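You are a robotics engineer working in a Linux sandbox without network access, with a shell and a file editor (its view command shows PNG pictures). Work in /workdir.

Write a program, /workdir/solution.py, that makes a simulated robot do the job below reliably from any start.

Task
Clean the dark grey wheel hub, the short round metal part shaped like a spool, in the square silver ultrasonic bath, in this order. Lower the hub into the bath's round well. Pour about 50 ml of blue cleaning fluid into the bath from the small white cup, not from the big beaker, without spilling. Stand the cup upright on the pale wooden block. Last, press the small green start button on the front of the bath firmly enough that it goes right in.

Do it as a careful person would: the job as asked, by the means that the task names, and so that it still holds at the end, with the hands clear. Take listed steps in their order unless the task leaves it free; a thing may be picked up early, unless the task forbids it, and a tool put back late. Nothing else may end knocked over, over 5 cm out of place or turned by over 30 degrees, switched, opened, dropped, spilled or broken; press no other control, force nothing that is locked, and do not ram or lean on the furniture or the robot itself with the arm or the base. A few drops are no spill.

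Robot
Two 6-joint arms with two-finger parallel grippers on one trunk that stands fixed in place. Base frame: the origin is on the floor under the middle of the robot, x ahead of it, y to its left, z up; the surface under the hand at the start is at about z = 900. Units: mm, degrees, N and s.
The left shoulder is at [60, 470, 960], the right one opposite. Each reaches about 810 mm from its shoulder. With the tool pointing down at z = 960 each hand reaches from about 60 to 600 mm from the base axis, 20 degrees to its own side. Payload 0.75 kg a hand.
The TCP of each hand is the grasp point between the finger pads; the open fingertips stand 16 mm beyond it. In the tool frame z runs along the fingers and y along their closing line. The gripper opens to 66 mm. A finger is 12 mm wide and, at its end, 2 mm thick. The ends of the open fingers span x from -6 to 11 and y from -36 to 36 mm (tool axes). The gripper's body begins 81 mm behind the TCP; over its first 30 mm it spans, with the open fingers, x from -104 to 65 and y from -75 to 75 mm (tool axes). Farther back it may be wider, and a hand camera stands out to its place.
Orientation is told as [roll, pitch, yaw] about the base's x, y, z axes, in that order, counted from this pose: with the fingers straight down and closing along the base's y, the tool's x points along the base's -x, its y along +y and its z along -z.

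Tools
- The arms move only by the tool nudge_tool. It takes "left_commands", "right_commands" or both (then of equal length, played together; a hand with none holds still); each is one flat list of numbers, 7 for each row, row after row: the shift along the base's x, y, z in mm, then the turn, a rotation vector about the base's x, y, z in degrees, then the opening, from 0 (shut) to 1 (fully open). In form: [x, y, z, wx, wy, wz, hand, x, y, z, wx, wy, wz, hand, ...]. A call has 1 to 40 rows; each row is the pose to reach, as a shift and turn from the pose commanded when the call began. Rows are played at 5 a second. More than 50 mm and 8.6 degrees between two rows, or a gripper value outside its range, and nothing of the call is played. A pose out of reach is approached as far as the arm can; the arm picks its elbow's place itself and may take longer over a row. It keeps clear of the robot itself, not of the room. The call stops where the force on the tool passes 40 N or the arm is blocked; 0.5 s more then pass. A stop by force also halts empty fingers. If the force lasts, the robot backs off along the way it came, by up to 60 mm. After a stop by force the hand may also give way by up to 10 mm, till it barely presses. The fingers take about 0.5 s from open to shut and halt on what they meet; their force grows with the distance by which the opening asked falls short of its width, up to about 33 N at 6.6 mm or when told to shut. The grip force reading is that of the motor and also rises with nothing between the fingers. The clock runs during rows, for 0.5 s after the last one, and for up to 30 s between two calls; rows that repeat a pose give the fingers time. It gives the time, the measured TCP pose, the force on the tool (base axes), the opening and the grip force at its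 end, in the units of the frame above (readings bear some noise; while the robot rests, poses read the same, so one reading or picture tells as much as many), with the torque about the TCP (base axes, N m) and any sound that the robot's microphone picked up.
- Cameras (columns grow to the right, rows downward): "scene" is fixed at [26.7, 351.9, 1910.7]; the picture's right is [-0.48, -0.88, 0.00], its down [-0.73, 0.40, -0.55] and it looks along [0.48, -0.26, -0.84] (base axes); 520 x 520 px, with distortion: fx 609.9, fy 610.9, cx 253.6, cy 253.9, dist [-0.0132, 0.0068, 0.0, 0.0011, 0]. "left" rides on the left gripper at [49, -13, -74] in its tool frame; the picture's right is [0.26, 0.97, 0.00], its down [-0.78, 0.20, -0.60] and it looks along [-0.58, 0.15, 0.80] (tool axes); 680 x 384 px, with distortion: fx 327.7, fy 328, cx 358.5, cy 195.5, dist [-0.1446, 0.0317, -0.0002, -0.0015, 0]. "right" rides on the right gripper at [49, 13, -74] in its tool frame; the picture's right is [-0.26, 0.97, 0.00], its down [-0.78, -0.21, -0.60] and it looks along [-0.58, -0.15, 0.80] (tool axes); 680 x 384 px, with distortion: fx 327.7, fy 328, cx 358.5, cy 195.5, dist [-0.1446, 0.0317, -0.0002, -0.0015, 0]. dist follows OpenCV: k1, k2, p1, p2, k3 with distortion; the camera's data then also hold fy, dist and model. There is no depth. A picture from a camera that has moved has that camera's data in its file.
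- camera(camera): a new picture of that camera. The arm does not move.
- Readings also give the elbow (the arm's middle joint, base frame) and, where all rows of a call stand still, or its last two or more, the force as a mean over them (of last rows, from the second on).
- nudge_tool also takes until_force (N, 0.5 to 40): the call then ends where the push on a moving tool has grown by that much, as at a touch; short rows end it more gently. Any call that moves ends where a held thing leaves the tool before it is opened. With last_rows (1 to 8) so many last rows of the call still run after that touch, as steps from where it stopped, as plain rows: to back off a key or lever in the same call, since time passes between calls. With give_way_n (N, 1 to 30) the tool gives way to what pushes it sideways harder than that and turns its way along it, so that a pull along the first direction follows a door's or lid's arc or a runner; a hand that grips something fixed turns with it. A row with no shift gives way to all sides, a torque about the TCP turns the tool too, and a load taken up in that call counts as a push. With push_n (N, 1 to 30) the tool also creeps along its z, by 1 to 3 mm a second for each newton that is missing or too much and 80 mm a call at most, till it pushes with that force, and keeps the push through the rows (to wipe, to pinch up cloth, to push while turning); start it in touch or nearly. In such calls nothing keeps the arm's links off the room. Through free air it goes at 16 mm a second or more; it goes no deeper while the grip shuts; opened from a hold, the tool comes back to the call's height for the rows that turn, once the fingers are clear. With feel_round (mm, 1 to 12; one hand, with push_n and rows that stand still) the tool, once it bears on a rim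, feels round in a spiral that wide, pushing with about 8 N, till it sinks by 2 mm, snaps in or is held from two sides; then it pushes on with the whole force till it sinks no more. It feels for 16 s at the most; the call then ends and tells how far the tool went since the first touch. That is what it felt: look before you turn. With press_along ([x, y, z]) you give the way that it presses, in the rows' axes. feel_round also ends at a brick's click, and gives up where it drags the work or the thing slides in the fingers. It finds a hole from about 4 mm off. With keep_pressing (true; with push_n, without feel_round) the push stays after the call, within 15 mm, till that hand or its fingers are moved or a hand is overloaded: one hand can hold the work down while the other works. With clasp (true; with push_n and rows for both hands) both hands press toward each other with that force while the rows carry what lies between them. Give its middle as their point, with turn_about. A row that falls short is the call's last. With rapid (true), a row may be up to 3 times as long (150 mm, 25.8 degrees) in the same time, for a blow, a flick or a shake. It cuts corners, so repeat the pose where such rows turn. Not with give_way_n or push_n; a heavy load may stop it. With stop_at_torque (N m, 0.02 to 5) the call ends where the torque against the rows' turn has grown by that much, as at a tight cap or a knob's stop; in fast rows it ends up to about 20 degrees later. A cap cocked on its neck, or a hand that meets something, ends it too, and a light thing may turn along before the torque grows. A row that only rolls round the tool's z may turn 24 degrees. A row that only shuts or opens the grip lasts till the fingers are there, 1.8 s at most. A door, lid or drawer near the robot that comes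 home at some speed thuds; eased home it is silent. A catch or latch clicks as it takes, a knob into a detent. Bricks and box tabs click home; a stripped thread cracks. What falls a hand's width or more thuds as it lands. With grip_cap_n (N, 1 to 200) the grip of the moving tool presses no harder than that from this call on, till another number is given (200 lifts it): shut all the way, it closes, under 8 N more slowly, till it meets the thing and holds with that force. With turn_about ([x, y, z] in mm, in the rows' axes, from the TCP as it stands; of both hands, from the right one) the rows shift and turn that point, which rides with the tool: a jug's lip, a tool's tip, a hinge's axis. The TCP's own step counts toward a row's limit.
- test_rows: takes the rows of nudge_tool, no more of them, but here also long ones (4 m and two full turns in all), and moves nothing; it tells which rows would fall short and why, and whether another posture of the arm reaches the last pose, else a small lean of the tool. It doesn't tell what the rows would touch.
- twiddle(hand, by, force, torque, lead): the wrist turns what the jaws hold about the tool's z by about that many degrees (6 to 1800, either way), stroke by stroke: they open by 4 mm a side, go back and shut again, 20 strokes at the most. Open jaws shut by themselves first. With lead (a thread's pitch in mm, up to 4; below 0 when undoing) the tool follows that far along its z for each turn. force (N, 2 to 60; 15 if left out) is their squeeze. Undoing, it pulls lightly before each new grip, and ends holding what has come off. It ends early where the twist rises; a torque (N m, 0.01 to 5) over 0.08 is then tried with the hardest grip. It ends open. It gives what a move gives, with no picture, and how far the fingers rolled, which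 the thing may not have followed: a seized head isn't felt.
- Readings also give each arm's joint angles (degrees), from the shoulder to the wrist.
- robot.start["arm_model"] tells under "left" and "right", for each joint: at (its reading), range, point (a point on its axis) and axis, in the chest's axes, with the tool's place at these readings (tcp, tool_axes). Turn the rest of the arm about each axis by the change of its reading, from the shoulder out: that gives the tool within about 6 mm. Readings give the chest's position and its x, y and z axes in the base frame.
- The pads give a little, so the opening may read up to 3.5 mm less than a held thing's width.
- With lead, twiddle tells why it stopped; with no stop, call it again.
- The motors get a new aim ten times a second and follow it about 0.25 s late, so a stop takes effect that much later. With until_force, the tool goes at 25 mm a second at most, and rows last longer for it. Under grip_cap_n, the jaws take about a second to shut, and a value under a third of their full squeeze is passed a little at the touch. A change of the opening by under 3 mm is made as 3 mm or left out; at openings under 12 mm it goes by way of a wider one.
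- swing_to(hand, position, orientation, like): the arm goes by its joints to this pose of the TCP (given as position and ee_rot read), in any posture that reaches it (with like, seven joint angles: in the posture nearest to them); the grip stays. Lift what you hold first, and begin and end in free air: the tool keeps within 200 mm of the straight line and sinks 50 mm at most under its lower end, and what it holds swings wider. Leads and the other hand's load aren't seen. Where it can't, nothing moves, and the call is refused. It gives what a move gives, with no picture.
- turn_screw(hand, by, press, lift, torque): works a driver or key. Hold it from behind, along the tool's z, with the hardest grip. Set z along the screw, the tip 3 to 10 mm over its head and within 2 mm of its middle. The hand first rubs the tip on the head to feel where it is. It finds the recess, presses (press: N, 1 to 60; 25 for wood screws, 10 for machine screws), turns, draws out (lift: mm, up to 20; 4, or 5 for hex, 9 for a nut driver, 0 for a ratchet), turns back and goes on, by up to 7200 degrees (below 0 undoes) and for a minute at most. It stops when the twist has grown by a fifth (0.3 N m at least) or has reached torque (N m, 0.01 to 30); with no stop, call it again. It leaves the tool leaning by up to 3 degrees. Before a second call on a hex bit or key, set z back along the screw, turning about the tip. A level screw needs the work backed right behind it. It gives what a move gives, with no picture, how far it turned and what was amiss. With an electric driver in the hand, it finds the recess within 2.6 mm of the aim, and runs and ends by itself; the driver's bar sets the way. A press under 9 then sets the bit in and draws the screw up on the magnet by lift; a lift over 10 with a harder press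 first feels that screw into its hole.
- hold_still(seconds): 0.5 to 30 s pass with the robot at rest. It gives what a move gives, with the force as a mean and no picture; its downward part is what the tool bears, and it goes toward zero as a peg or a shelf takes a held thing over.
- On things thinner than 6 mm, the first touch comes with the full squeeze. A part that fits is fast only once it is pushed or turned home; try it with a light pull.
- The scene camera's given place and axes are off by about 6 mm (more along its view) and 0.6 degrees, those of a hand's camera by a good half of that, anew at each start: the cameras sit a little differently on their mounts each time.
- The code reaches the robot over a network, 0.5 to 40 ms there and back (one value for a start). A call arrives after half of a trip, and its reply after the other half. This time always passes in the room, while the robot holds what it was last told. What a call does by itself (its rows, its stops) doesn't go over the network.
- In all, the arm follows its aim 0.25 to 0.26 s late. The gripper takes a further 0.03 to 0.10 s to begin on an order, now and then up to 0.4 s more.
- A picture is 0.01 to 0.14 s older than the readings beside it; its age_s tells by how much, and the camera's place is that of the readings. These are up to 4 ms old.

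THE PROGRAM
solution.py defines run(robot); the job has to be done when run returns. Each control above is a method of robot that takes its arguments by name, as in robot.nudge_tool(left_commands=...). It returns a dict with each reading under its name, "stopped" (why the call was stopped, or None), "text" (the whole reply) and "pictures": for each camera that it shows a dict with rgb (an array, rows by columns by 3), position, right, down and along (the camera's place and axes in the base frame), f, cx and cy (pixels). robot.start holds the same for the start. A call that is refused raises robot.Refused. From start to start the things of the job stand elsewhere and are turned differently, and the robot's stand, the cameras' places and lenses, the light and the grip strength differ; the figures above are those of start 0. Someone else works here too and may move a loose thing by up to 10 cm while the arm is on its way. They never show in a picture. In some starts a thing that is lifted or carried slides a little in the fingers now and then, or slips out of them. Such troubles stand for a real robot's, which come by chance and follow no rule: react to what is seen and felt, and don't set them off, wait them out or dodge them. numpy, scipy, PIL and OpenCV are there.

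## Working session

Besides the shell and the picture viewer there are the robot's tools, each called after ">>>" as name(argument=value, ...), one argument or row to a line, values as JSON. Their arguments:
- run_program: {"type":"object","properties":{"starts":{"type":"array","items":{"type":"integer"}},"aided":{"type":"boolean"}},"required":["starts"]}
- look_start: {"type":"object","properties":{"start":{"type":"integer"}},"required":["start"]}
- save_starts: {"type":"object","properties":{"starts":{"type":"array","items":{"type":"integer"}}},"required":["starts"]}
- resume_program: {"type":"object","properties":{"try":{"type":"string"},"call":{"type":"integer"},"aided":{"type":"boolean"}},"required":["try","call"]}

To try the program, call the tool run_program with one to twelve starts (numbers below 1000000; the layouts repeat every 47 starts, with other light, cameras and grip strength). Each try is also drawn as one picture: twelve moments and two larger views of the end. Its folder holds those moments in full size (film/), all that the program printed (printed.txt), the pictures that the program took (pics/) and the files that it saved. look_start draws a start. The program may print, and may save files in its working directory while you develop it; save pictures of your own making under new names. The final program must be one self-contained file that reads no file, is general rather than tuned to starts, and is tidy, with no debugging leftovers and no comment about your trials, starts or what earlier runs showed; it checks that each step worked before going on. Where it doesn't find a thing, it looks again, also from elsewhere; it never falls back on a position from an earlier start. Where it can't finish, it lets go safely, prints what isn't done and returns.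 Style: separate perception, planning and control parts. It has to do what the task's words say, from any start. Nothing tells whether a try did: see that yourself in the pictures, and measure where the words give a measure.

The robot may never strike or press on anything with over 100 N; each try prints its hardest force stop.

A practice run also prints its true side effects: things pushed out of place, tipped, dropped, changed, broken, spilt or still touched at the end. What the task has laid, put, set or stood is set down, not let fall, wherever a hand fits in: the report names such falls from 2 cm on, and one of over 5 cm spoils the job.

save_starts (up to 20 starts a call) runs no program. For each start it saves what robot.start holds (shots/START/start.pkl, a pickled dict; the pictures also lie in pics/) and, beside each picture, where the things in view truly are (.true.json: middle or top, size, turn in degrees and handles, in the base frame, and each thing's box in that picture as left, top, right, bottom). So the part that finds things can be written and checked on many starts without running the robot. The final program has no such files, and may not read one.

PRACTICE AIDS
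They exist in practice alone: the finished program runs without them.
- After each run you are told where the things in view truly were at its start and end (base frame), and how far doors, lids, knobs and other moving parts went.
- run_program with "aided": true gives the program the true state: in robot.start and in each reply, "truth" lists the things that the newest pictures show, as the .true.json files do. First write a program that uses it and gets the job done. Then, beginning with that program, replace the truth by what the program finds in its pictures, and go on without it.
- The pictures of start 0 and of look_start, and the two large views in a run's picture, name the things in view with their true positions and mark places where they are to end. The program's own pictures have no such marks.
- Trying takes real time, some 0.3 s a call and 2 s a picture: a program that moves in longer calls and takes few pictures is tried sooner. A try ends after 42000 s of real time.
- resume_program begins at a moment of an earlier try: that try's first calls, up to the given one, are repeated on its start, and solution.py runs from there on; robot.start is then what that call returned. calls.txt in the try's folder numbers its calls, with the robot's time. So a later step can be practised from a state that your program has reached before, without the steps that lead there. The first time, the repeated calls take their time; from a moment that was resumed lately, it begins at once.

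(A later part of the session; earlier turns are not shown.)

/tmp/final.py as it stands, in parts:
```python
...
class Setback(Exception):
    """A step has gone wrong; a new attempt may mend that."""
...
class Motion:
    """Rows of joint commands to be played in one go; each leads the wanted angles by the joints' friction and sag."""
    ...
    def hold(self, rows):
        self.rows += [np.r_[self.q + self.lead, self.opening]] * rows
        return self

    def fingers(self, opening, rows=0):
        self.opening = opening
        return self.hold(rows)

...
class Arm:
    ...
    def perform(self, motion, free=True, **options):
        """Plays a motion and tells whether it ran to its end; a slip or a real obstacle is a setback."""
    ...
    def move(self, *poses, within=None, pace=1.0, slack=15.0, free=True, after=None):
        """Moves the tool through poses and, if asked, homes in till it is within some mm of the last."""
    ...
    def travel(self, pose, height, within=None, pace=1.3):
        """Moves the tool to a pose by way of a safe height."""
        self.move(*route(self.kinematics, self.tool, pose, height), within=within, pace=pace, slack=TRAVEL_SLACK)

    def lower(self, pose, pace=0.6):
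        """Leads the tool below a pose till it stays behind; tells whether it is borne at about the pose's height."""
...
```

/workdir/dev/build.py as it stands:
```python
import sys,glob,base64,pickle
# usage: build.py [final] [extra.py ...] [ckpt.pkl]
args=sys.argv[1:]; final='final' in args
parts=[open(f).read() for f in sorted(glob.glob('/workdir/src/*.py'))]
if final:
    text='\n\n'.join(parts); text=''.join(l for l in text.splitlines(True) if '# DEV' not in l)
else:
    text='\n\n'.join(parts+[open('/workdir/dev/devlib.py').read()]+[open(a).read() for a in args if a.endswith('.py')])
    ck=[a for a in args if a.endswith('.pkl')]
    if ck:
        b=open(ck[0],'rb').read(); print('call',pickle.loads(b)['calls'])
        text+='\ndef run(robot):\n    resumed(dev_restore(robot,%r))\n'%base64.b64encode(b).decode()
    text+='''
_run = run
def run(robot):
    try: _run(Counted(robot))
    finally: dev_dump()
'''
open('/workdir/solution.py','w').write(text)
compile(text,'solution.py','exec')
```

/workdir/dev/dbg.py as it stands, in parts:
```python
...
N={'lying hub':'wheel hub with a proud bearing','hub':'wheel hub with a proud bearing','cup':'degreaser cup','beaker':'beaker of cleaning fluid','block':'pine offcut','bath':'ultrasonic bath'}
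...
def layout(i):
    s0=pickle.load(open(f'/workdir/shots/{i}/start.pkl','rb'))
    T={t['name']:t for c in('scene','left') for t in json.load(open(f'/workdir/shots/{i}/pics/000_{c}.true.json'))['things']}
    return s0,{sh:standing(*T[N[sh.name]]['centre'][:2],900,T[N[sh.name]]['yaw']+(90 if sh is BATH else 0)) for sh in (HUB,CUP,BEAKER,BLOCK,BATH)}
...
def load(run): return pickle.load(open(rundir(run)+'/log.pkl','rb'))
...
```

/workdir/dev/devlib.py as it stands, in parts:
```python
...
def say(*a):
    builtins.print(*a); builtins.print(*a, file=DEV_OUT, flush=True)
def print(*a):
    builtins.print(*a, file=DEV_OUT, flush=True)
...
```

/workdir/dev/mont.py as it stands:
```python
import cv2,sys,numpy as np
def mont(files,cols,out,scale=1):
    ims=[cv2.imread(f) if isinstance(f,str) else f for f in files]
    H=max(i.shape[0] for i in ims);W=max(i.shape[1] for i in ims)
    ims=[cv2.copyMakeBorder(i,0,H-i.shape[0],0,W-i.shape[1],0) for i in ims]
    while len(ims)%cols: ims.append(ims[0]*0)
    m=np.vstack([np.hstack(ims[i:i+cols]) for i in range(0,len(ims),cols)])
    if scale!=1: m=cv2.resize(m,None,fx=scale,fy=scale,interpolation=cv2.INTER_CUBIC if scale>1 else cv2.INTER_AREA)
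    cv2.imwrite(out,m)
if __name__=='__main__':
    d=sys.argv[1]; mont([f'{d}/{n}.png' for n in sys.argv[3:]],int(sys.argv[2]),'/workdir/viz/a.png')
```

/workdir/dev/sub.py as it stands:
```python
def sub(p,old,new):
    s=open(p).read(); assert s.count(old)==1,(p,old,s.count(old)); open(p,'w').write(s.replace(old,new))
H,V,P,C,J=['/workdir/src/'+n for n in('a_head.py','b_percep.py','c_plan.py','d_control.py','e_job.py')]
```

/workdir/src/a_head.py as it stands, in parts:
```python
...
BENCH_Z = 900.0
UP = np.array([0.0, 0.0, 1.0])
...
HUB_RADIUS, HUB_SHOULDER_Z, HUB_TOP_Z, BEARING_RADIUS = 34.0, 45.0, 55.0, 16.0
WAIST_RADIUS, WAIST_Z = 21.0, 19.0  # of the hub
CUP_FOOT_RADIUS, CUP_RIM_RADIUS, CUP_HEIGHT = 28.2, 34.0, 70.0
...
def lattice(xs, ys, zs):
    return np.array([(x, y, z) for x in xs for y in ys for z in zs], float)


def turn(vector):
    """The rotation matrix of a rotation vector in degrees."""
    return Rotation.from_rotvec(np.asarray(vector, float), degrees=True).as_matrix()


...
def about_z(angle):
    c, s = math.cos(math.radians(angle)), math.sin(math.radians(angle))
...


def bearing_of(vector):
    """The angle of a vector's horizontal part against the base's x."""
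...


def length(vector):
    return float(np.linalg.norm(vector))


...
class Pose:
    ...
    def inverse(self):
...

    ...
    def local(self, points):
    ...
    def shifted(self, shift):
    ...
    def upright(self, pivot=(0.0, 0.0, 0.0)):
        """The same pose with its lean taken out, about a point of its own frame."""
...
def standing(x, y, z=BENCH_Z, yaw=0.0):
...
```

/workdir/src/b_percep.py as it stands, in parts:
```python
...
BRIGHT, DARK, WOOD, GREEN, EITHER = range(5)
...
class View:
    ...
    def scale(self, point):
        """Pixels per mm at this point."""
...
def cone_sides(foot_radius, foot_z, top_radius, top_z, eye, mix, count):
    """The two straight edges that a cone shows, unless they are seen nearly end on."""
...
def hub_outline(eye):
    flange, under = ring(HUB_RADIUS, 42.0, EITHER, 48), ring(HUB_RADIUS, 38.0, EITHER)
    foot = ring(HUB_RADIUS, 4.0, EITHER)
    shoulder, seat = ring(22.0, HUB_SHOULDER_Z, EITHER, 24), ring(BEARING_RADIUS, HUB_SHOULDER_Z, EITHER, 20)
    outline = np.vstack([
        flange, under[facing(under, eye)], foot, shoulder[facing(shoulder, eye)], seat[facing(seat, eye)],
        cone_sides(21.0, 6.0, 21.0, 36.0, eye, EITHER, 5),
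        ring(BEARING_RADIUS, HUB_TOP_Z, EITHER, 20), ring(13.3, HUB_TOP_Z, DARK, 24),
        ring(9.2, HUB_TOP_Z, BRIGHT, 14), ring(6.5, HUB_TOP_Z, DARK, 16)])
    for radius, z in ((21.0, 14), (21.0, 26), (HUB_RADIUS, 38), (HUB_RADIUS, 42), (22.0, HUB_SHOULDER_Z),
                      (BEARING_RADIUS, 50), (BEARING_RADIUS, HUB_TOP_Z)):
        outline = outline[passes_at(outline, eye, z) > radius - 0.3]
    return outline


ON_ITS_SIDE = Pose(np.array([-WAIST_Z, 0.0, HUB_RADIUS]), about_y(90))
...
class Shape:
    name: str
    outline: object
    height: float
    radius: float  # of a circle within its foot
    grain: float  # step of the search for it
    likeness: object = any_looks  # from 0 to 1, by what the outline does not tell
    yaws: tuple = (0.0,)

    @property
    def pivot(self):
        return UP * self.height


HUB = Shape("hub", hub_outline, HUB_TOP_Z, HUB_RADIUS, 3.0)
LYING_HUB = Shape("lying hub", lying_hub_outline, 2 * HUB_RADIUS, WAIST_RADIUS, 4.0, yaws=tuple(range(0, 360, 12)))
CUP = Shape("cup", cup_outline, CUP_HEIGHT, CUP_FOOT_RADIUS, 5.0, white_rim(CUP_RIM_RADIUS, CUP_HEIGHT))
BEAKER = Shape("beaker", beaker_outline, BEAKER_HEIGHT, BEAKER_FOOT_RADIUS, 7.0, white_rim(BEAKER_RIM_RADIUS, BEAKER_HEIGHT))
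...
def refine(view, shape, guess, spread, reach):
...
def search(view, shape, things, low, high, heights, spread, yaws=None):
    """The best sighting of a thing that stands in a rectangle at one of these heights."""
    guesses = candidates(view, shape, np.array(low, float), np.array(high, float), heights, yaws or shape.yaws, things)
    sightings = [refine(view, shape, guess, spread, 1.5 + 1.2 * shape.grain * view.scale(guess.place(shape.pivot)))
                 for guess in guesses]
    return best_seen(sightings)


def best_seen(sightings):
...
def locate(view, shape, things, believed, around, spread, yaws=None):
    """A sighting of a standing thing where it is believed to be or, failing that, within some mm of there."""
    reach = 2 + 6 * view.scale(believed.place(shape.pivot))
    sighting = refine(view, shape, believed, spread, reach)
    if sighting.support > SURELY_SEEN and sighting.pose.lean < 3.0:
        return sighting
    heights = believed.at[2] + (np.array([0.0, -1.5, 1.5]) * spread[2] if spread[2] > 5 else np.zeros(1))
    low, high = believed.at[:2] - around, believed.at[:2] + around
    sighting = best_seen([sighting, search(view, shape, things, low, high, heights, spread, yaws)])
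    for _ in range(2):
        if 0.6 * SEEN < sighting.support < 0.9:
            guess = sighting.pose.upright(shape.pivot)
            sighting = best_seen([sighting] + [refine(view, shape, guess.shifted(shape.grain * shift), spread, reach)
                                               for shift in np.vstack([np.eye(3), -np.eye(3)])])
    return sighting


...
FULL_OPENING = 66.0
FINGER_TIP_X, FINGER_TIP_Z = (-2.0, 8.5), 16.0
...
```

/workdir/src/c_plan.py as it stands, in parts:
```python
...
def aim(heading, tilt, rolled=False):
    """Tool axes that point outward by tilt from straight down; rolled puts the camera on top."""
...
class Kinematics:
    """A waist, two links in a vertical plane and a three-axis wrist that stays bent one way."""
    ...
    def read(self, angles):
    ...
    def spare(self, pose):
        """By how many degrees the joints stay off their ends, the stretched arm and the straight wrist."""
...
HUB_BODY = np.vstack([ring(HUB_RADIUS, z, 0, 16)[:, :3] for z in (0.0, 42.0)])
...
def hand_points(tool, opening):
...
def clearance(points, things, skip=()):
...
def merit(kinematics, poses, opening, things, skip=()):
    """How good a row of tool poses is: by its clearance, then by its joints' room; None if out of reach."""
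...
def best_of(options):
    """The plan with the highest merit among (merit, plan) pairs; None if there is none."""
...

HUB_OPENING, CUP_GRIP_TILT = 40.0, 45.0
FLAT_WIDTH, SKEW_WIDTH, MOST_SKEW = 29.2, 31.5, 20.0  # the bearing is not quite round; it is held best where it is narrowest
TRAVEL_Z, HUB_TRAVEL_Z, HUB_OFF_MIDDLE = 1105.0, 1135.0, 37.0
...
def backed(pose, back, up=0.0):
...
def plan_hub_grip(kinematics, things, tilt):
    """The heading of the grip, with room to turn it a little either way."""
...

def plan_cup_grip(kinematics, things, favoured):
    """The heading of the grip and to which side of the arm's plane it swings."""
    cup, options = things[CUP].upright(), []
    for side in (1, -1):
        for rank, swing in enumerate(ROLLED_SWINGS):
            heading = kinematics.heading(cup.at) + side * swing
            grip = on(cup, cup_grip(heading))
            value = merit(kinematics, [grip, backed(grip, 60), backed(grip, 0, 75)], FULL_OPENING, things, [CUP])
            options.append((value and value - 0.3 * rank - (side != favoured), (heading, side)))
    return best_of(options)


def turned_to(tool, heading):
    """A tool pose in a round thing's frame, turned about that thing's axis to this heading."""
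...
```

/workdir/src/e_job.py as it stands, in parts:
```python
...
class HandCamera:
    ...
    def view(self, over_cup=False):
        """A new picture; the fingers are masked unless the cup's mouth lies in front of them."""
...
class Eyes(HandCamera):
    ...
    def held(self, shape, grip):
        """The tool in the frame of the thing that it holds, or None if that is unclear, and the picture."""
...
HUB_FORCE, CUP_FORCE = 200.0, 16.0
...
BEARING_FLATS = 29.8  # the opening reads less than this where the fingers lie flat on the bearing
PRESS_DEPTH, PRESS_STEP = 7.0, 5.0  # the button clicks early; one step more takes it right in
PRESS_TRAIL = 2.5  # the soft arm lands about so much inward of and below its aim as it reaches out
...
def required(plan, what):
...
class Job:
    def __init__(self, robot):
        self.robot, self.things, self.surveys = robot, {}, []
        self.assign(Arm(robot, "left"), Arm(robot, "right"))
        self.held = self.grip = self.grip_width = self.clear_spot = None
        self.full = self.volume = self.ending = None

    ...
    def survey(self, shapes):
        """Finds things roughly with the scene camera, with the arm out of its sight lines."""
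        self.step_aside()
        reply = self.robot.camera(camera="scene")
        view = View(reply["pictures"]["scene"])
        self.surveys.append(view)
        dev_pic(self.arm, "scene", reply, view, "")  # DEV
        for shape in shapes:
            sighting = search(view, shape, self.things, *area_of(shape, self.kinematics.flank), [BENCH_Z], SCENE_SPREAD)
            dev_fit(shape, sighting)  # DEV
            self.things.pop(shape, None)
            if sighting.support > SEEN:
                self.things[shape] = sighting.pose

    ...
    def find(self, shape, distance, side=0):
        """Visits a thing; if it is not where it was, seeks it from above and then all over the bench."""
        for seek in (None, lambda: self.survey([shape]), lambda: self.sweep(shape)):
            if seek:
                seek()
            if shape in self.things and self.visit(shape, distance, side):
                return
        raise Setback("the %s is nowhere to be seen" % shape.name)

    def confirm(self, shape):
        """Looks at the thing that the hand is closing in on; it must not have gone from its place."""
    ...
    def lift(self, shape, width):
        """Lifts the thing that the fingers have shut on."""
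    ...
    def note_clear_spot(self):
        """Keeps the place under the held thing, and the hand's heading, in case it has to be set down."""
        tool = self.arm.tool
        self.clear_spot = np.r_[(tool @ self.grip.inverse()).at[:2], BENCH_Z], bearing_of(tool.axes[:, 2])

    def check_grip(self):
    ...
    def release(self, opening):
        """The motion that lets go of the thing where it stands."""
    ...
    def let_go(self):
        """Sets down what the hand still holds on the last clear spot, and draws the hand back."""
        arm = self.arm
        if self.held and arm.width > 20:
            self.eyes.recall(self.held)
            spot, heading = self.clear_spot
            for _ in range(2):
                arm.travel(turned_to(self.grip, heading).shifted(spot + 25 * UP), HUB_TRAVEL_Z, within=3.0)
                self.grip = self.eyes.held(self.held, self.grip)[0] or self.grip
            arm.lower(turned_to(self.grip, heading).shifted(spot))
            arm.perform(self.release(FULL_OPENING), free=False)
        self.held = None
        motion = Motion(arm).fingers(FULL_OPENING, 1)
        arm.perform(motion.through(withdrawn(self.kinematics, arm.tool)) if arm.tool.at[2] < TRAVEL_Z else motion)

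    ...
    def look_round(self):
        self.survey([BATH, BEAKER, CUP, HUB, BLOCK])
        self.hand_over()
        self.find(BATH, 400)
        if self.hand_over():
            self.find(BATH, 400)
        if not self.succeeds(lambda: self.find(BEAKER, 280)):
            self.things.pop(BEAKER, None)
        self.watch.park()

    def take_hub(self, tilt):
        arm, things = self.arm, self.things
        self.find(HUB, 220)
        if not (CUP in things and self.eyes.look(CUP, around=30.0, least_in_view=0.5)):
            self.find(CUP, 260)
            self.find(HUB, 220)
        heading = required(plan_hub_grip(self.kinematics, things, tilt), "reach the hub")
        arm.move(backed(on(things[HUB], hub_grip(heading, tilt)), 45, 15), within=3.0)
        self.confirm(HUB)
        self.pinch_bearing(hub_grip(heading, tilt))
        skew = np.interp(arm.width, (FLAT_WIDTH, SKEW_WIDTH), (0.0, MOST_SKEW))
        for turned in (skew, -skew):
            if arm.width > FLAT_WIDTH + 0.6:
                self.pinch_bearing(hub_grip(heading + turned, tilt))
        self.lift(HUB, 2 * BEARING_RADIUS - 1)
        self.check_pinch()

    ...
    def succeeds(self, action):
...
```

View /workdir/viz/a.png

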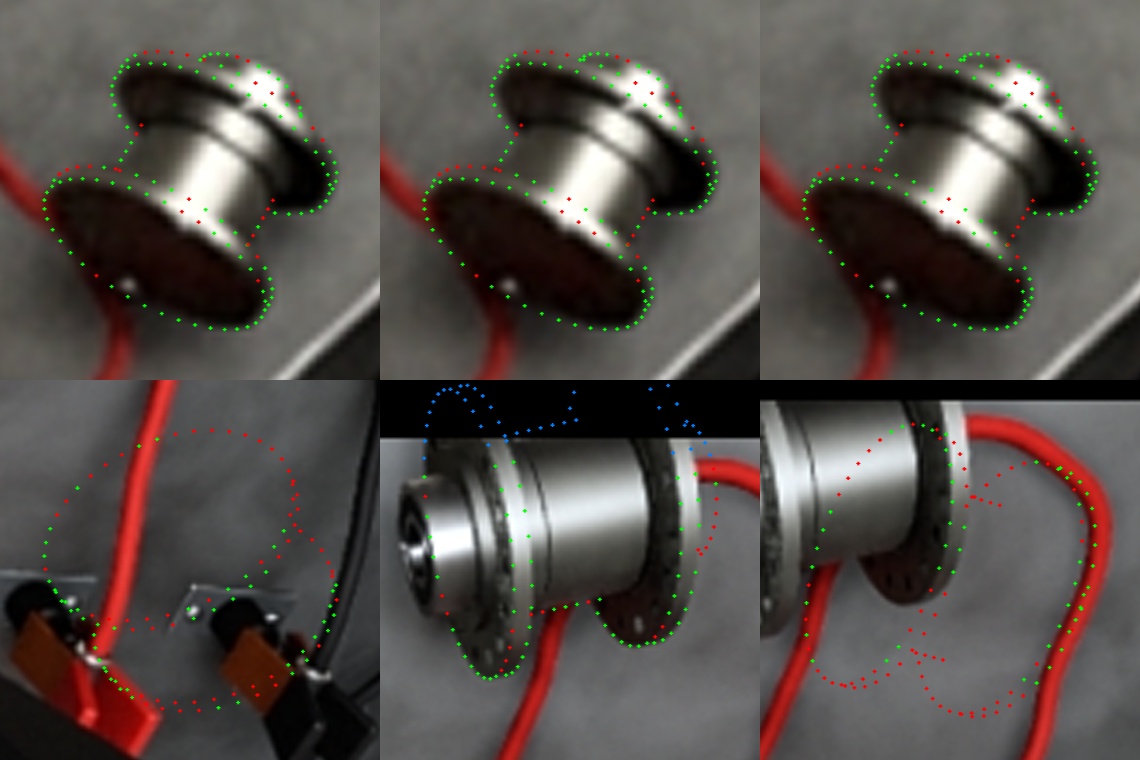

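```bash
cd /workdir; cat > /tmp/e.py <<'EOF'
exec(open('/workdir/dev/sub.py').read())
sub(H,"WAIST_RADIUS, WAIST_Z = 21.0, 19.0","WAIST_RADIUS, WAIST_Z = 21.0, 21.0")
sub(V,"cone_sides(21.0, 6.0, 21.0, 36.0, eye, EITHER, 5)","cone_sides(WAIST_RADIUS, 6.0, WAIST_RADIUS, 36.0, eye, EITHER, 5)")
sub(V,'''((21.0, 14), (21.0, 26), (HUB_RADIUS, 38)''','''((WAIST_RADIUS, 14), (WAIST_RADIUS, 26), (HUB_RADIUS, 38)''')
sub(V,'''    yaws: tuple = (0.0,)
''','''    yaws: tuple = (0.0,)
    alike: tuple = (0.0,)  # turns after which it looks much the same
''')
sub(V,"yaws=tuple(range(0, 360, 12)))","any_looks, tuple(range(0, 360, 12)), (0, 180))")
sub(V,'''    sightings = [refine(view, shape, guess, spread, 1.5 + 1.2 * shape.grain * view.scale(guess.place(shape.pivot)))
                 for guess in guesses]
    return best_seen(sightings)
''','''    guesses = [guess @ standing(0, 0, 0, yaw) for guess in guesses for yaw in shape.alike]
    return best_seen([refine(view, shape, guess, spread, 1.5 + 1.2 * shape.grain * view.scale(guess.place(shape.pivot)))
                      for guess in guesses])
''')
sub(P,'''HUB_OPENING, CUP_GRIP_TILT = 40.0, 45.0
''','''HUB_OPENING, WAIST_OPENING = 40.0, 54.0
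CUP_GRIP_TILT, RIGHTING_TILT = 45.0, 50.0
''')
sub(P,'''def plan_cup_grip(''','''def plan_waist_grip(kinematics, things):
    """The tool in the lying hub's frame: the fingers between its flanges, their tips a little past its axis."""
    hub, options = things[LYING_HUB].upright(), []
    for rolled, lean in itertools.product((False, True), (0, -15, 15, -30, 30)):
        axes = turn([lean, 0, 0]) @ aim(0.0, 0.0, rolled)
        grip = Pose(HUB_RADIUS * UP - axes @ [2.0, 0, FINGER_TIP_Z - 7], axes)
        value = merit(kinematics, [backed(hub @ grip, back) for back in (0, 70)], FULL_OPENING, things, [LYING_HUB])
        options.append((value - 0.1 * abs(lean) - rolled if value and value > 8 else None, grip))
    return best_of(options)


def plan_righting(kinematics, things, grip, spot):
    """Tool poses that set the hub, held by its waist, on its foot's edge near a spot, and draw back as it rocks upright."""
    hub, options = grip.inverse() @ ON_ITS_SIDE, []
    for x, y, swing in lattice((0, 40), (-40, 0, 40), range(-45, 46, 15)):
        place = spot + [x, y, 0]
        heading = kinematics.heading(place) + swing
        ahead = about_z(heading)[:, 0]
        down = Pose(place + 25 * ahead, aim(heading, RIGHTING_TILT, rolled=hub.axes[0, 2] > 0))
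        down = down.shifted((BENCH_Z - (down @ hub).place(HUB_BODY)[:, 2].min()) * UP)
        poses = [down, down.shifted(-50 * ahead)]
        value = merit(kinematics, poses, FULL_OPENING, things)
        room = clearance(np.vstack([place + HUB_BODY, (down @ hub).place(HUB_BODY)]), things)
        options.append((value and value + min(room, 20) - 0.1 * math.hypot(x, y) - 0.05 * abs(swing), poses))
    return best_of(options)


def plan_cup_grip(''')
sub(J,'''self.held = self.grip = self.grip_width = self.clear_spot = None''','''self.held = self.grip = self.grip_width = self.clear_spot = self.hub_spot = None''')
sub(J,'''        """Keeps the place under the held thing, and the hand's heading, in case it has to be set down."""
        tool = self.arm.tool
        self.clear_spot = np.r_[(tool @ self.grip.inverse()).at[:2], BENCH_Z], bearing_of(tool.axes[:, 2])
''','''        """Keeps the place under the held thing, and how the fingers' closing line runs, in case it has to be set down."""
        tool = self.arm.tool
        self.clear_spot = standing(*(tool @ self.grip.inverse()).at[:2], BENCH_Z, bearing_of(tool.axes[:, 1]))

    def on_clear_spot(self):
        return self.clear_spot @ standing(0, 0, 0, -bearing_of(self.grip.axes[:, 1])) @ self.grip
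''')
sub(J,'''            spot, heading = self.clear_spot
            for _ in range(2):
                arm.travel(turned_to(self.grip, heading).shifted(spot + 25 * UP), HUB_TRAVEL_Z, within=3.0)
                self.grip = self.eyes.held(self.held, self.grip)[0] or self.grip
            arm.lower(turned_to(self.grip, heading).shifted(spot))
''','''            for _ in range(2):
                arm.travel(self.on_clear_spot().shifted(25 * UP), HUB_TRAVEL_Z, within=3.0)
                self.grip = self.eyes.held(self.held, self.grip)[0] or self.grip
            arm.lower(self.on_clear_spot())
''')
sub(J,'''    def take_hub(self, tilt):
        arm, things = self.arm, self.things
        self.find(HUB, 220)
''','''    def right_hub(self):
        """Takes the hub that has fallen on its side by its waist and stands it up where it last stood."""
        arm, things = self.arm, self.things
        self.find(LYING_HUB, 220)
        grip = required(plan_waist_grip(self.kinematics, things), "reach the lying hub")
        spot = things[LYING_HUB].at if self.hub_spot is None else self.hub_spot
        arm.travel(backed(things[LYING_HUB] @ grip, 70), TRAVEL_Z, within=3.0)
        arm.opening = WAIST_OPENING
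        for back in (45, 20, 0):
            self.confirm(LYING_HUB)
            arm.move(backed(things[LYING_HUB] @ grip, back), within=1.5 if back else None, pace=0.6, free=back > 0)
            print("  off", (backed(things[LYING_HUB] @ grip, back).local(arm.tool.at)).round(1))  # DEV
        arm.grip(HUB_FORCE)
        say("  waist", arm.width)  # DEV
        self.lift(LYING_HUB, 2 * WAIST_RADIUS)
        down, back = required(plan_righting(self.kinematics, things, self.grip, spot), "stand the hub up")
        arm.travel(down.shifted(25 * UP), TRAVEL_Z, within=3.0)
        if not arm.lower(down):
            raise Setback("the bench does not bear the hub")
        arm.move(back, pace=0.4, free=False, after=self.release(FULL_OPENING).hold(2))
        things[HUB] = standing(*things.pop(LYING_HUB).at[:2])

    def take_hub(self, tilt):
        arm, things = self.arm, self.things
        things.pop(LYING_HUB, None)
        if not self.succeeds(lambda: self.find(HUB, 220)):
            self.right_hub()
            self.find(HUB, 220)
''')
sub(J,'''        heading = required(plan_hub_grip(self.kinematics, things, tilt), "reach the hub")
''','''        heading, self.hub_spot = required(plan_hub_grip(self.kinematics, things, tilt), "reach the hub"), things[HUB].at
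''')
sub(J,'''                return
        raise Setback("the %s is nowhere to be seen" % shape.name)''','''                return
        self.things.pop(shape, None)
        raise Setback("the %s is nowhere to be seen" % shape.name)''')
sub(J,'''        if not self.succeeds(lambda: self.find(BEAKER, 280)):
            self.things.pop(BEAKER, None)
''','''        self.succeeds(lambda: self.find(BEAKER, 280))
''')
sub(J,"PRESS_DEPTH, PRESS_STEP = 7.0, 5.0","PRESS_DEPTH, PRESS_STEP = 7.0, 7.0")
EOF
python3 /tmp/e.py; cat > dev/force_drop.py <<'EOF'
_pinch = Job.check_pinch
def _drop(self):
    if getattr(self, 'dropped', False): return _pinch(self)
    self.dropped = True; arm, K = self.arm, self.kinematics
    rng = np.random.default_rng(int(arm.tool.at.sum() * 100))
    at = arm.tool.at * [1, 1, 0] + [15, 0, 1040]
    for _ in range(50):
        pose = Pose(at, aim(K.heading(at) + rng.uniform(-30, 30), 50) @ about_z(rng.choice([-1, 1]) * rng.uniform(100, 165)))
        if K.spare(pose) > 0: break
    arm.move(Pose(at + 60 * UP, arm.tool.axes), pose.shifted(60 * UP), pose)
    say('DROP lean', (arm.tool @ self.grip.inverse()).lean)
    self.held = None
    arm.perform(Motion(arm).fingers(FULL_OPENING, 3))
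    raise Setback('forced drop')
Job.check_pinch = _drop
def _stop(self): raise SystemExit
Job.pour = Job.stand_cup = Job.press_button = lambda self: vars(self).update(full=0, volume=0)
EOF
python3 dev/build.py dev/force_drop.py; python3 - <<'EOF'
exec(open('/workdir/dev/dbg.py').read())
for i in (33,0,5,12,20):
    s0,things=layout(i); K=Kinematics(s0,'left'); spot=things.pop(HUB).at
    for yaw in (-70,0,110,200):
        th={**things,LYING_HUB:standing(*( (265,509) if i==33 else spot[:2]),900,yaw)}
        g=plan_waist_grip(K,th)
        if g is None: print(i,yaw,None); continue
        t=time.time(); d=plan_righting(K,things,g,spot)
        print(i,yaw,K.inverse(th[LYING_HUB]@g).round(0),round(180-g.lean),K.inverse(d[0]).round(0),d[0].at.round(0),'hub lean %.0f'%(d[0]@g.inverse()@ON_ITS_SIDE).lean,'low %.0f'%(hand_points(d[0],66)[:,2].min()-900),round(time.time()-t,2))
EOF
```

```text
33 -70 [ 10. -24. 137.   0.  67.  80.] 0 [-68.   4. 124.  72.  32. -99.] [316. 108. 945.] hub lean 40 low 28 0.04
33 0 [ 11. -24. 136.   0.  67.  11.] 0 [-68.   4. 124.  72.  32. -99.] [316. 108. 945.] hub lean 40 low 28 0.04
33 110 [ 11. -24. 137.   0.  67. -99.] 0 [-68.   4. 124.  72.  32. -99.] [316. 108. 945.] hub lean 40 low 28 0.04
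33 200 [ 11. -24. 136.   0.  67.  -9.] 0 [-72.   8. 118.  66.  47.  74.] [319. 114. 942.] hub lean 40 low 23 0.04
0 -70 [-52.  17.  90.   0.  73.  18.] 0 [-41.   5. 122. -72.  32.  98.] [326. 107. 945.] hub lean 40 low 28 0.04
0 0 [-52.  17.  90.   0.  73. -52.] 0 [-41.   5. 122. -72.  32.  98.] [326. 107. 945.] hub lean 40 low 28 0.04
0 110 [-52.  17.  90.   0.  73.  18.] 0 [-41.   5. 123. -73.  32. -81.] [326. 107. 942.] hub lean 40 low 23 0.03
0 200 [-52.  16.  91.   0.  73. 108.] 0 [-41.   5. 122. -72.  32.  98.] [326. 107. 945.] hub lean 40 low 28 0.03
5 -70 [-44.   3. 109.   0.  68.  26.] 0 [ -59.   -7.  137.   75.   34. -104.] [337. 217. 945.] hub lean 40 low 28 0.04
5 0 [-44.   3. 109.   0.  68. -44.] 0 [ -59.   -7.  137.   75.   34. -104.] [337. 217. 945.] hub lean 40 low 28 0.04
5 110 [ -44.    3.  109.    0.   68. -154.] 0 [ -59.   -7.  137.   75.   34. -104.] [337. 217. 945.] hub lean 40 low 28 0.04
5 200 [-45.   3. 109.   0.  68. 115.] 0 [ -59.   -7.  137.   75.   34. -104.] [337. 217. 945.] hub lean 40 low 28 0.04
12 -70 [-54.  19.  87.   0.  74.  16.] 0 [-43.   7. 120. -71.  32.  97.] [325.  91. 945.] hub lean 40 low 28 0.04
12 0 [-53.  19.  87.   0.  74. -53.] 0 [-43.   7. 120. -71.  32.  97.] [325.  91. 945.] hub lean 40 low 28 0.03
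12 110 [-54.  19.  87.   0.  74.  16.] 0 [-43.   7. 120. -72.  32. -82.] [325.  91. 942.] hub lean 40 low 23 0.03
12 200 [-54.  18.  88.   0.  74. 106.] 0 [-43.   7. 120. -71.  32.  97.] [325.  91. 945.] hub lean 40 low 28 0.03
20 -70 [-56.   9. 101.   0.  70.  14.] 0 [-42.  -2. 131. -74.  33. 103.] [280. 128. 945.] hub lean 40 low 28 0.03
20 0 [-55.   9. 102.   0.  70. -55.] 0 [-42.  -2. 131. -74.  33. 103.] [280. 128. 945.] hub lean 40 low 28 0.03
20 110 [-56.   9. 101.   0.  70.  14.] 0 [-42.  -2. 131. -75.  33. -76.] [280. 128. 942.] hub lean 40 low 23 0.03
20 200 [-56.   8. 102.   0.  69. 104.] 0 [-42.  -2. 131. -74.  33. 103.] [280. 128. 945.] hub lean 40 low 28 0.03
```

>>> run_program(
  starts=[1000,1003,1006,1009],
  aided=true,
)

```text
start 1000: the program ran to its end; ended at 362 s after 158 calls; force stops 0; side effects: hub shell was dropped, not set down; picture: runs/040_start1000/film.png
truly, at the start (base frame, mm): wheel hub with a proud bearing middle [311.0, 75.0, 922.0], turned 130.0 degrees; ultrasonic bath middle [643.0, 134.0, 970.0], turned -108.0 degrees; degreaser cup middle [446.0, 16.0, 935.0], turned 5.0 degrees; pine offcut middle [497.0, -145.0, 917.0], turned -77.0 degrees; ultrasonic bath start button middle [522.0, 104.0, 935.0], slid to -0.0 (shut 0.0, open 4.0); tarnished brass strip middle [329.0, -465.0, 906.0], turned 90.0 degrees; beaker of cleaning fluid middle [468.0, 380.0, 965.0], turned 90.0 degrees; red charger lead middle [451.0, 565.0, 908.0]; red charger clip middle [488.0, 610.0, 946.0], turned 90.0 degrees; oily rag middle [370.0, 294.0, 902.0], its own corners [[425.0, 267.0, 901.0], [423.0, 267.0, 903.0], [315.0, 269.0, 903.0], [316.0, 269.0, 901.0]], 72% lying open; rusty steel bar middle [388.0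, -250.0, 906.0], turned -90.0 degrees; greasy sprocket middle [360.0, -700.0, 901.0], turned 90.0 degrees; black charger lead middle [451.0, 735.0, 908.0]; car charger dial middle [647.0, 608.0, 975.0], turned to 0.0 degrees (shut 0.0, open 140.0); bench polisher switch middle [615.0, -250.0, 934.0], turned to -14.0 degrees (shut -14.0, open 14.0); hub bearing middle [311.0, 75.0, 950.0], slid to 0.0 (shut 0.0, open 9.0)
truly, at the end (base frame, mm): wheel hub with a proud bearing middle [375.0, -130.0, 933.0], turned 85.0 degrees; ultrasonic bath middle [643.0, 134.0, 970.0], turned -108.0 degrees; degreaser cup middle [446.0, 16.0, 935.0], turned 5.0 degrees; pine offcut middle [497.0, -145.0, 917.0], turned -77.0 degrees; ultrasonic bath start button middle [522.0, 104.0, 935.0], slid to -0.0 (shut 0.0, open 4.0); hub bearing middle [402.0, -132.0, 932.0], slid to 0.0 (shut 0.0, open 9.0); tarnished brass strip middle [329.0, -465.0, 906.0], turned 90.0 degrees; rusty steel bar middle [389.0, -254.0, 906.0], turned -91.0 degrees; oily rag middle [370.0, 294.0, 902.0], its own corners [[425.0, 267.0, 901.0], [423.0, 267.0, 903.0], [315.0, 269.0, 903.0], [316.0, 269.0, 901.0]], 72% lying open; bench polisher switch middle [615.0, -250.0, 934.0], turned to -14.0 degrees (shut -14.0, open 14.0); wire wheel and mop middle [688.0, -250.0, 1030.0], turned to 0.0 degrees (shut 0.0, open 360.0); beaker of cleaning fluid middle [468.0, 380.0, 965.0], turned 90.0 degrees; greasy sprocket middle [360.0, -700.0, 901.0], turned 90.0 degrees
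truly, parts that move: ultrasonic bath start button slides from 0 (shut) to 4 (open) mm: -0 at the start, -0 to -0 on the way, -0 at the end; car charger dial turns from 0 (shut) to 140 (open) degrees: 0 at the start, 0 to 0 on the way, 0 at the end; bench polisher switch turns from -14 (shut) to 14 (open) degrees: -14 at the start, -14 to -14 on the way, -14 at the end; hub bearing slides from 0 (shut) to 9 (open) mm: 0 at the start, 0 to 0 on the way, 0 at the end; speaker strips drawer slides from 0 (shut) to 115 (open) mm: 0 at the start, 0 to 0 on the way, 0 at the end; wire wheel and mop turns from 0 (shut) to 360 (open) degrees: 0 at the start, 0 to 0 on the way, 0 at the end; bell strips drawer slides from 0 (shut) to 115 (open) mm: 0 at the start, 0 to 0 on the way, 0 at the end; lamp strips drawer slides from 0 (shut) to 115 (open) mm: 0 at the start, 0 to 0 on the way, 0 at the end
  closed on 30.9
  closed on 31.2
  closed on 29.1
DROP lean 78.44693203970645
SETBACK 70.6 forced drop
SETBACK 111.9 the hub is nowhere to be seen
SETBACK 135.2 the lying hub is no longer where it was
SETBACK 178.4 the hub is nowhere to be seen
SETBACK 201.9 the lying hub is no longer where it was
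SETBACK 243.7 the hub is nowhere to be seen
SETBACK 268.1 the lying hub is no longer where it was
SETBACK 311.0 the hub is nowhere to be seen
SETBACK 354.0 the lying hub is nowhere to be seen
NOT DONE lower the hub into the well

start 1003: the program ran to its end; ended at 147 s after 98 calls; force stops 0; side effects: none; picture: runs/040_start1003/film.png
truly, at the start (base frame, mm): wheel hub with a proud bearing middle [264.0, 292.0, 922.0], turned -117.0 degrees; ultrasonic bath middle [705.0, 297.0, 973.0], turned -99.0 degrees; degreaser cup middle [283.0, 189.0, 935.0], turned 178.0 degrees; pine offcut middle [403.0, 29.0, 917.0], turned 160.0 degrees; ultrasonic bath start button middle [591.0, 248.0, 935.0], slid to -0.0 (shut 0.0, open 4.0); beaker of cleaning fluid middle [418.0, 480.0, 965.0], turned 90.0 degrees; oily rag middle [320.0, 394.0, 902.0], its own corners [[375.0, 367.0, 901.0], [373.0, 367.0, 903.0], [265.0, 369.0, 903.0], [266.0, 369.0, 901.0]], 72% lying open; tarnished brass strip middle [279.0, -365.0, 906.0], turned 90.0 degrees; hub bearing middle [264.0, 292.0, 950.0], slid to 0.0 (shut 0.0, open 9.0); greasy sprocket middle [310.0, -600.0, 901.0], turned 90.0 degrees; red charger lead middle [401.0, 665.0, 908.0]; rusty steel bar middle [338.0, -150.0, 906.0], turned -90.0 degrees; car charger dial middle [597.0, 708.0, 975.0], turned to 0.0 degrees (shut 0.0, open 140.0)
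truly, at the end (base frame, mm): wheel hub with a proud bearing middle [671.0, 279.0, 999.0], turned -38.0 degrees; ultrasonic bath middle [705.0, 297.0, 973.0], turned -99.0 degrees; degreaser cup middle [283.0, 189.0, 935.0], turned 178.0 degrees; pine offcut middle [403.0, 29.0, 917.0], turned 160.0 degrees; ultrasonic bath start button middle [591.0, 248.0, 935.0], slid to -0.0 (shut 0.0, open 4.0); hub bearing middle [670.0, 280.0, 1026.0], slid to 0.2 (shut 0.0, open 9.0); earth strip middle [760.0, 326.0, 1315.0], turned -95.0 degrees; earth strips drawer middle [767.0, 313.0, 1323.0], slid to 0.0 (shut 0.0, open 115.0); ultrasonic bath plug middle [837.0, 250.0, 1080.0], turned -90.0 degrees; speaker strip middle [763.0, 209.0, 1315.0], turned -97.0 degrees; speaker strips drawer middle [767.0, 198.0, 1323.0], slid to 0.0 (shut 0.0, open 115.0); tarnished brass strip middle [279.0, -365.0, 906.0], turned 90.0 degrees; speaker relays drawer middle [767.0, 313.0, 1395.0], slid to 0.0 (shut 0.0, open 115.0); lamp strips drawer middle [767.0, 198.0, 1395.0], slid to 0.0 (shut 0.0, open 115.0); ultrasonic bath cord middle [824.0, 279.0, 938.0]; beaker of cleaning fluid middle [418.0, 480.0, 965.0], turned 90.0 degrees
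truly, parts that move: ultrasonic bath start button slides from 0 (shut) to 4 (open) mm: -0 at the start, -0 to -0 on the way, -0 at the end; hub bearing slides from 0 (shut) to 9 (open) mm: 0 at the start, 0 to 0.3 on the way, 0.2 at the end; car charger dial turns from 0 (shut) to 140 (open) degrees: 0 at the start, 0 to 0 on the way, 0 at the end; earth strips drawer slides from 0 (shut) to 115 (open) mm: 0 at the start, 0 to 0 on the way, 0 at the end; speaker strips drawer slides from 0 (shut) to 115 (open) mm: 0 at the start, 0 to 0 on the way, 0 at the end; speaker relays drawer slides from 0 (shut) to 115 (open) mm: 0 at the start, 0 to 0 on the way, 0 at the end; bench polisher switch turns from -14 (shut) to 14 (open) degrees: -14 at the start, -14 to -14 on the way, -14 at the end; wire wheel and mop turns from 0 (shut) to 360 (open) degrees: 0 at the start, 0 to 0 on the way, 0 at the end
  closed on 30.4
  closed on 31.2
  closed on 29.3
DROP lean 81.92306283362105
SETBACK 69.5 forced drop
  closed on 31.2
  closed on 29.3
DONE t 146.8

start 1006: the program ran to its end; ended at 446 s after 160 calls; force stops 0; side effects: hub shell is still touched; hub shell was dropped, not set down; picture: runs/040_start1006/film.png
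truly, at the start (base frame, mm): wheel hub with a proud bearing middle [290.0, 211.0, 922.0], turned -87.0 degrees; ultrasonic bath middle [640.0, 77.0, 970.0], turned -95.0 degrees; degreaser cup middle [339.0, 86.0, 935.0], turned -109.0 degrees; pine offcut middle [399.0, -33.0, 917.0], turned 170.0 degrees; ultrasonic bath start button middle [528.0, 21.0, 935.0], slid to -0.0 (shut 0.0, open 4.0); beaker of cleaning fluid middle [418.0, 380.0, 965.0], turned 90.0 degrees; tarnished brass strip middle [279.0, -465.0, 906.0], turned 90.0 degrees; red charger lead middle [401.0, 565.0, 908.0]; red charger clip middle [438.0, 610.0, 946.0], turned 90.0 degrees; oily rag middle [320.0, 294.0, 902.0], its own corners [[375.0, 267.0, 901.0], [373.0, 267.0, 903.0], [265.0, 269.0, 903.0], [266.0, 269.0, 901.0]], 72% lying open; hub bearing middle [290.0, 211.0, 950.0], slid to 0.0 (shut 0.0, open 9.0); black charger clip middle [438.0, 690.0, 946.0], turned 90.0 degrees; rusty steel bar middle [338.0, -250.0, 906.0], turned -90.0 degrees; greasy sprocket middle [310.0, -700.0, 901.0], turned 90.0 degrees; car charger dial middle [597.0, 608.0, 975.0], turned to 0.0 degrees (shut 0.0, open 140.0); black charger lead middle [401.0, 735.0, 908.0]
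truly, at the end (base frame, mm): ultrasonic bath middle [640.0, 77.0, 970.0], turned -95.0 degrees; degreaser cup middle [339.0, 86.0, 935.0], turned -109.0 degrees; pine offcut middle [399.0, -33.0, 917.0], turned 170.0 degrees; ultrasonic bath start button middle [528.0, 21.0, 935.0], slid to -0.0 (shut 0.0, open 4.0); tarnished brass strip middle [279.0, -465.0, 906.0], turned 90.0 degrees; oily rag middle [323.0, 293.0, 902.0], its own corners [[378.0, 266.0, 901.0], [376.0, 266.0, 903.0], [267.0, 268.0, 902.0], [270.0, 267.0, 901.0]], 72% lying open; rusty steel bar middle [338.0, -250.0, 906.0], turned -90.0 degrees; beaker of cleaning fluid middle [418.0, 380.0, 965.0], turned 90.0 degrees; bench polisher switch middle [565.0, -250.0, 934.0], turned to -14.0 degrees (shut -14.0, open 14.0); wire wheel and mop middle [638.0, -250.0, 1030.0], turned to 0.0 degrees (shut 0.0, open 360.0); greasy sprocket middle [310.0, -700.0, 901.0], turned 90.0 degrees; ultrasonic bath cord middle [806.0, 102.0, 946.0]; ultrasonic bath plug middle [837.0, 150.0, 1080.0], turned -90.0 degrees
truly, parts that move: ultrasonic bath start button slides from 0 (shut) to 4 (open) mm: -0 at the start, -0 to -0 on the way, -0 at the end; hub bearing slides from 0 (shut) to 9 (open) mm: 0 at the start, 0 to 0 on the way, 0 at the end; car charger dial turns from 0 (shut) to 140 (open) degrees: 0 at the start, 0 to 0 on the way, 0 at the end; bench polisher switch turns from -14 (shut) to 14 (open) degrees: -14 at the start, -14 to -14 on the way, -14 at the end; wire wheel and mop turns from 0 (shut) to 360 (open) degrees: 0 at the start, 0 to 0 on the way, 0 at the end; earth strips drawer slides from 0 (shut) to 115 (open) mm: 0 at the start, 0 to 0 on the way, 0 at the end; speaker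 strips drawer slides from 0 (shut) to 115 (open) mm: 0 at the start, 0 to 0 on the way, 0 at the end; speaker relays drawer slides from 0 (shut) to 115 (open) mm: 0 at the start, 0 to 0 on the way, 0 at the end
  closed on 31.1
  closed on 31.1
  closed on 29.2
DROP lean 84.59882721360384
SETBACK 63.8 forced drop
SETBACK 107.3 the hub is nowhere to be seen
SETBACK 166.2 the lying hub is nowhere to be seen
SETBACK 209.9 the hub is nowhere to be seen
SETBACK 268.0 there is no way to reach the lying hub
SETBACK 311.5 the hub is nowhere to be seen
SETBACK 348.0 the lying hub is nowhere to be seen
SETBACK 394.8 the hub is nowhere to be seen
SETBACK 440.9 the lying hub is nowhere to be seen
NOT DONE lower the hub into the well

start 1009: the program ran to its end; ended at 379 s after 134 calls; force stops 0; side effects: hub shell is still touched; hub shell was dropped, not set down; picture: runs/040_start1009/film.png
truly, at the start (base frame, mm): wheel hub with a proud bearing middle [260.0, 89.0, 922.0], turned 4.0 degrees; ultrasonic bath middle [579.0, 98.0, 970.0], turned -110.0 degrees; degreaser cup middle [389.0, 85.0, 935.0], turned 31.0 degrees; pine offcut middle [279.0, -66.0, 917.0], turned 150.0 degrees; ultrasonic bath start button middle [457.0, 73.0, 935.0], slid to -0.0 (shut 0.0, open 4.0); beaker of cleaning fluid middle [418.0, 380.0, 965.0], turned 90.0 degrees; tarnished brass strip middle [279.0, -465.0, 906.0], turned 90.0 degrees; red charger lead middle [401.0, 565.0, 908.0]; red charger clip middle [438.0, 610.0, 946.0], turned 90.0 degrees; oily rag middle [320.0, 294.0, 902.0], its own corners [[375.0, 267.0, 901.0], [373.0, 267.0, 903.0], [265.0, 269.0, 903.0], [266.0, 269.0, 901.0]], 72% lying open; rusty steel bar middle [338.0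, -250.0, 906.0], turned -90.0 degrees; greasy sprocket middle [310.0, -700.0, 901.0], turned 90.0 degrees; car charger dial middle [597.0, 608.0, 975.0], turned to 0.0 degrees (shut 0.0, open 140.0); black charger lead middle [401.0, 735.0, 908.0]; bench polisher switch middle [565.0, -250.0, 934.0], turned to -14.0 degrees (shut -14.0, open 14.0); wire wheel and mop middle [638.0, -250.0, 1030.0], turned to 0.0 degrees (shut 0.0, open 360.0)
truly, at the end (base frame, mm): wheel hub with a proud bearing middle [141.0, 203.0, 866.0], turned -117.0 degrees; ultrasonic bath middle [579.0, 98.0, 970.0], turned -110.0 degrees; degreaser cup middle [389.0, 85.0, 935.0], turned 31.0 degrees; pine offcut middle [279.0, -66.0, 917.0], turned 150.0 degrees; ultrasonic bath start button middle [457.0, 73.0, 935.0], slid to -0.0 (shut 0.0, open 4.0); rusty steel bar middle [338.0, -250.0, 906.0], turned -90.0 degrees; tarnished brass strip middle [279.0, -465.0, 906.0], turned 90.0 degrees; oily rag middle [320.0, 294.0, 902.0], its own corners [[375.0, 267.0, 901.0], [373.0, 267.0, 903.0], [265.0, 269.0, 903.0], [266.0, 269.0, 901.0]], 72% lying open; hub bearing middle [118.0, 217.0, 865.0], slid to 0.2 (shut 0.0, open 9.0); bench polisher switch middle [565.0, -250.0, 934.0], turned to -14.0 degrees (shut -14.0, open 14.0); beaker of cleaning fluid middle [418.0, 380.0, 965.0], turned 90.0 degrees; wire wheel and mop middle [638.0, -250.0, 1030.0], turned to 0.0 degrees (shut 0.0, open 360.0)
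truly, parts that move: ultrasonic bath start button slides from 0 (shut) to 4 (open) mm: -0 at the start, -0 to -0 on the way, -0 at the end; car charger dial turns from 0 (shut) to 140 (open) degrees: 0 at the start, 0 to 0 on the way, 0 at the end; bench polisher switch turns from -14 (shut) to 14 (open) degrees: -14 at the start, -14 to -14 on the way, -14 at the end; wire wheel and mop turns from 0 (shut) to 360 (open) degrees: 0 at the start, 0 to 0 on the way, 0 at the end; hub bearing slides from 0 (shut) to 9 (open) mm: 0 at the start, 0 to 0.2 on the way, 0.2 at the end; earth strips drawer slides from 0 (shut) to 115 (open) mm: 0 at the start, 0 to 0 on the way, 0 at the end; speaker strips drawer slides from 0 (shut) to 115 (open) mm: 0 at the start, 0 to 0 on the way, 0 at the end; bell strips drawer slides from 0 (shut) to 115 (open) mm: 0 at the start, 0 to 0 on the way, 0 at the end
  closed on 29.0
DROP lean 80.42395407780144
SETBACK 42.4 forced drop
SETBACK 83.8 the hub is nowhere to be seen
SETBACK 119.7 the lying hub is nowhere to be seen
SETBACK 164.9 the hub is nowhere to be seen
SETBACK 201.6 the lying hub is nowhere to be seen
SETBACK 246.8 the hub is nowhere to be seen
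SETBACK 293.4 the lying hub is nowhere to be seen
SETBACK 334.9 the hub is nowhere to be seen
SETBACK 371.3 the lying hub is nowhere to be seen
NOT DONE lower the hub into the well
```

```bash
cd /workdir; cat > dev/hubtrack.py <<'EOF'
exec(open('/workdir/dev/dbg.py').read())
for run in sys.argv[1:]:
    t=0; last=None; out=[]
    for e in load(run):
        if e['kind']=='move': t=e['reply']['t']
        if e['kind']=='pic':
            h={x['name']:x for x in e['truth'] or []}.get(N['hub'])
            if h and (last is None or length(np.subtract(h['centre'],last))>2):
                last=h['centre']; out.append('t%.0f %s y%.0f/%s'%(t,np.array(last).astype(int),h['yaw'],h.get('tilt')))
    print(run,' | '.join(out[:28]))
EOF
python3 dev/hubtrack.py 40.1000 40.1006 40.1009 38.973; grep "lying hub" runs/040_start1000/out.txt | cut -c1-160;  grep "lying hub" runs/040_start1006/out.txt | head -14| cut -c1-160
```

```text
40.1000 t3 [311  75 922] y130/0 | t60 [312  73 922] y131/0 | t63 [313  74 946] y131/0 | t78 [ 375 -130  933] y85/92
40.1006 t3 [290 211 922] y-87/0 | t56 [290 212 948] y-87/0 | t72 [181 326 852] y117/56
40.1009 t3 [260  89 922] y4/0 | t34 [261  90 946] y4/1 | t50 [141 203 866] y-118/91
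38.973 t3 [294 119 922] y-15/0 | t45 [294 119 947] y-15/1 | t48 [327 282 947] y9/1 | t56 [265 509 933] y19/88
 p25 scene lying hub  at [261.4 265.6 900. ] lean 0.0 sup 0.57 view 1.00 true [375.0, -130.0, 933.0] err [-114.  396.   15.]
 p26 left lying hub  at [192.5 225.6 895.6] lean 2.8 sup 0.58 view 0.78 true [375.0, -130.0, 933.0] err [-183.  356.   11.]
 p27 left lying hub  at [174.7 214.9 894.2] lean 2.0 sup 0.40 view 0.92 true [375.0, -130.0, 933.0] err [-200.  345.    9.]
Setback: the lying hub is no longer where it was
SETBACK 135.2 the lying hub is no longer where it was
 p37 scene lying hub  at [261.7 251.3 900. ] lean 0.0 sup 0.58 view 1.00 true [375.0, -130.0, 933.0] err [-113.  381.   15.]
 p38 left lying hub  at [185.3 220.4 916.6] lean 1.0 sup 0.67 view 0.75 true [375.0, -130.0, 933.0] err [-190.  350.   32.]
 p39 left lying hub  at [197.9 207.6 882.9] lean 0.3 sup 0.44 view 0.92 true [375.0, -130.0, 933.0] err [-177.  338.   -2.]
Setback: the lying hub is no longer where it was
SETBACK 201.9 the lying hub is no longer where it was
 p49 scene lying hub  at [261.8 252.5 899.9] lean 0.0 sup 0.56 view 1.00 true [375.0, -130.0, 933.0] err [-113.  382.   15.]
 p50 left lying hub  at [183.8 221.  916.7] lean 1.4 sup 0.65 view 0.75 true [375.0, -130.0, 933.0] err [-191.  351.   32.]
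 p51 left lying hub  at [197.1 212.6 880.5] lean 0.2 sup 0.39 view 1.00 true [375.0, -130.0, 933.0] err [-178.  343.   -4.]
Setback: the lying hub is no longer where it was
SETBACK 268.1 the lying hub is no longer where it was
 p61 scene lying hub  at [262.  266.6 900. ] lean 0.0 sup 0.54 view 1.00 true [375.0, -130.0, 933.0] err [-113.  397.   15.]
 p62 left lying hub  at [182.8 271.6 905.5] lean 1.5 sup 0.45 view 0.71 true [375.0, -130.0, 933.0] err [-192.  402.   20.]
 p63 left lying hub sweep at [474.1 289.1 920.5] lean 1.7 sup 0.37 view 1.00 true [375.0, -130.0, 933.0] err [ 99. 419.  35.]
 p64 left lying hub sweep at [443.  -25.9 884.2] lean 1.0 sup 0.38 view 0.96 true [375.0, -130.0, 933.0] err [ 68. 104.  -1.]
 p65 left lying hub sweep at [ 593.6 -245.3  893.5] lean 0.1 sup 0.54 view 1.00 true [375.0, -130.0, 933.0] err [ 219. -115.    8.]
Setback: the lying hub is nowhere to be seen
SETBACK 354.0 the lying hub is nowhere to be seen
 p25 scene lying hub  at [592.3 -98.5 900. ] lean 0.0 sup 0.55 view 1.00 
 p26 left lying hub  at [ 723.4 -222.2  870. ] lean 0.2 sup 0.44 view 1.00 
 p27 left lying hub sweep at [518.9 383.8 899.2] lean 0.5 sup 0.38 view 1.00 
 p28 left lying hub sweep at [534.2 -98.3 898.1] lean 0.4 sup 0.52 view 1.00 
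 p29 left lying hub sweep at [ 540.4 -237.7  903.6] lean 0.2 sup 0.50 view 1.00 
 p30 left lying hub  at [ 578.7 -172.2  916.7] lean 1.0 sup 0.41 view 1.00 
Setback: the lying hub is nowhere to be seen
SETBACK 166.2 the lying hub is nowhere to be seen
 p40 scene lying hub  at [592.5 -98.8 900. ] lean 0.0 sup 0.60 view 1.00 
 p41 left lying hub  at [ 646.6 -166.4  867.9] lean 0.1 sup 0.45 view 1.00 
 p42 left lying hub sweep at [518.1 383.9 899.2] lean 0.2 sup 0.35 view 1.00 
 p43 left lying hub sweep at [ 541.7 -108.2  891.2] lean 0.1 sup 0.51 view 1.00 
 p44 left lying hub sweep at [ 578.3 -275.6  880.4] lean 0.1 sup 0.48 view 1.00 
 p45 left lying hub  at [ 550.6 -202.4  916.6] lean 1.0 sup 0.54 view 1.00 
```

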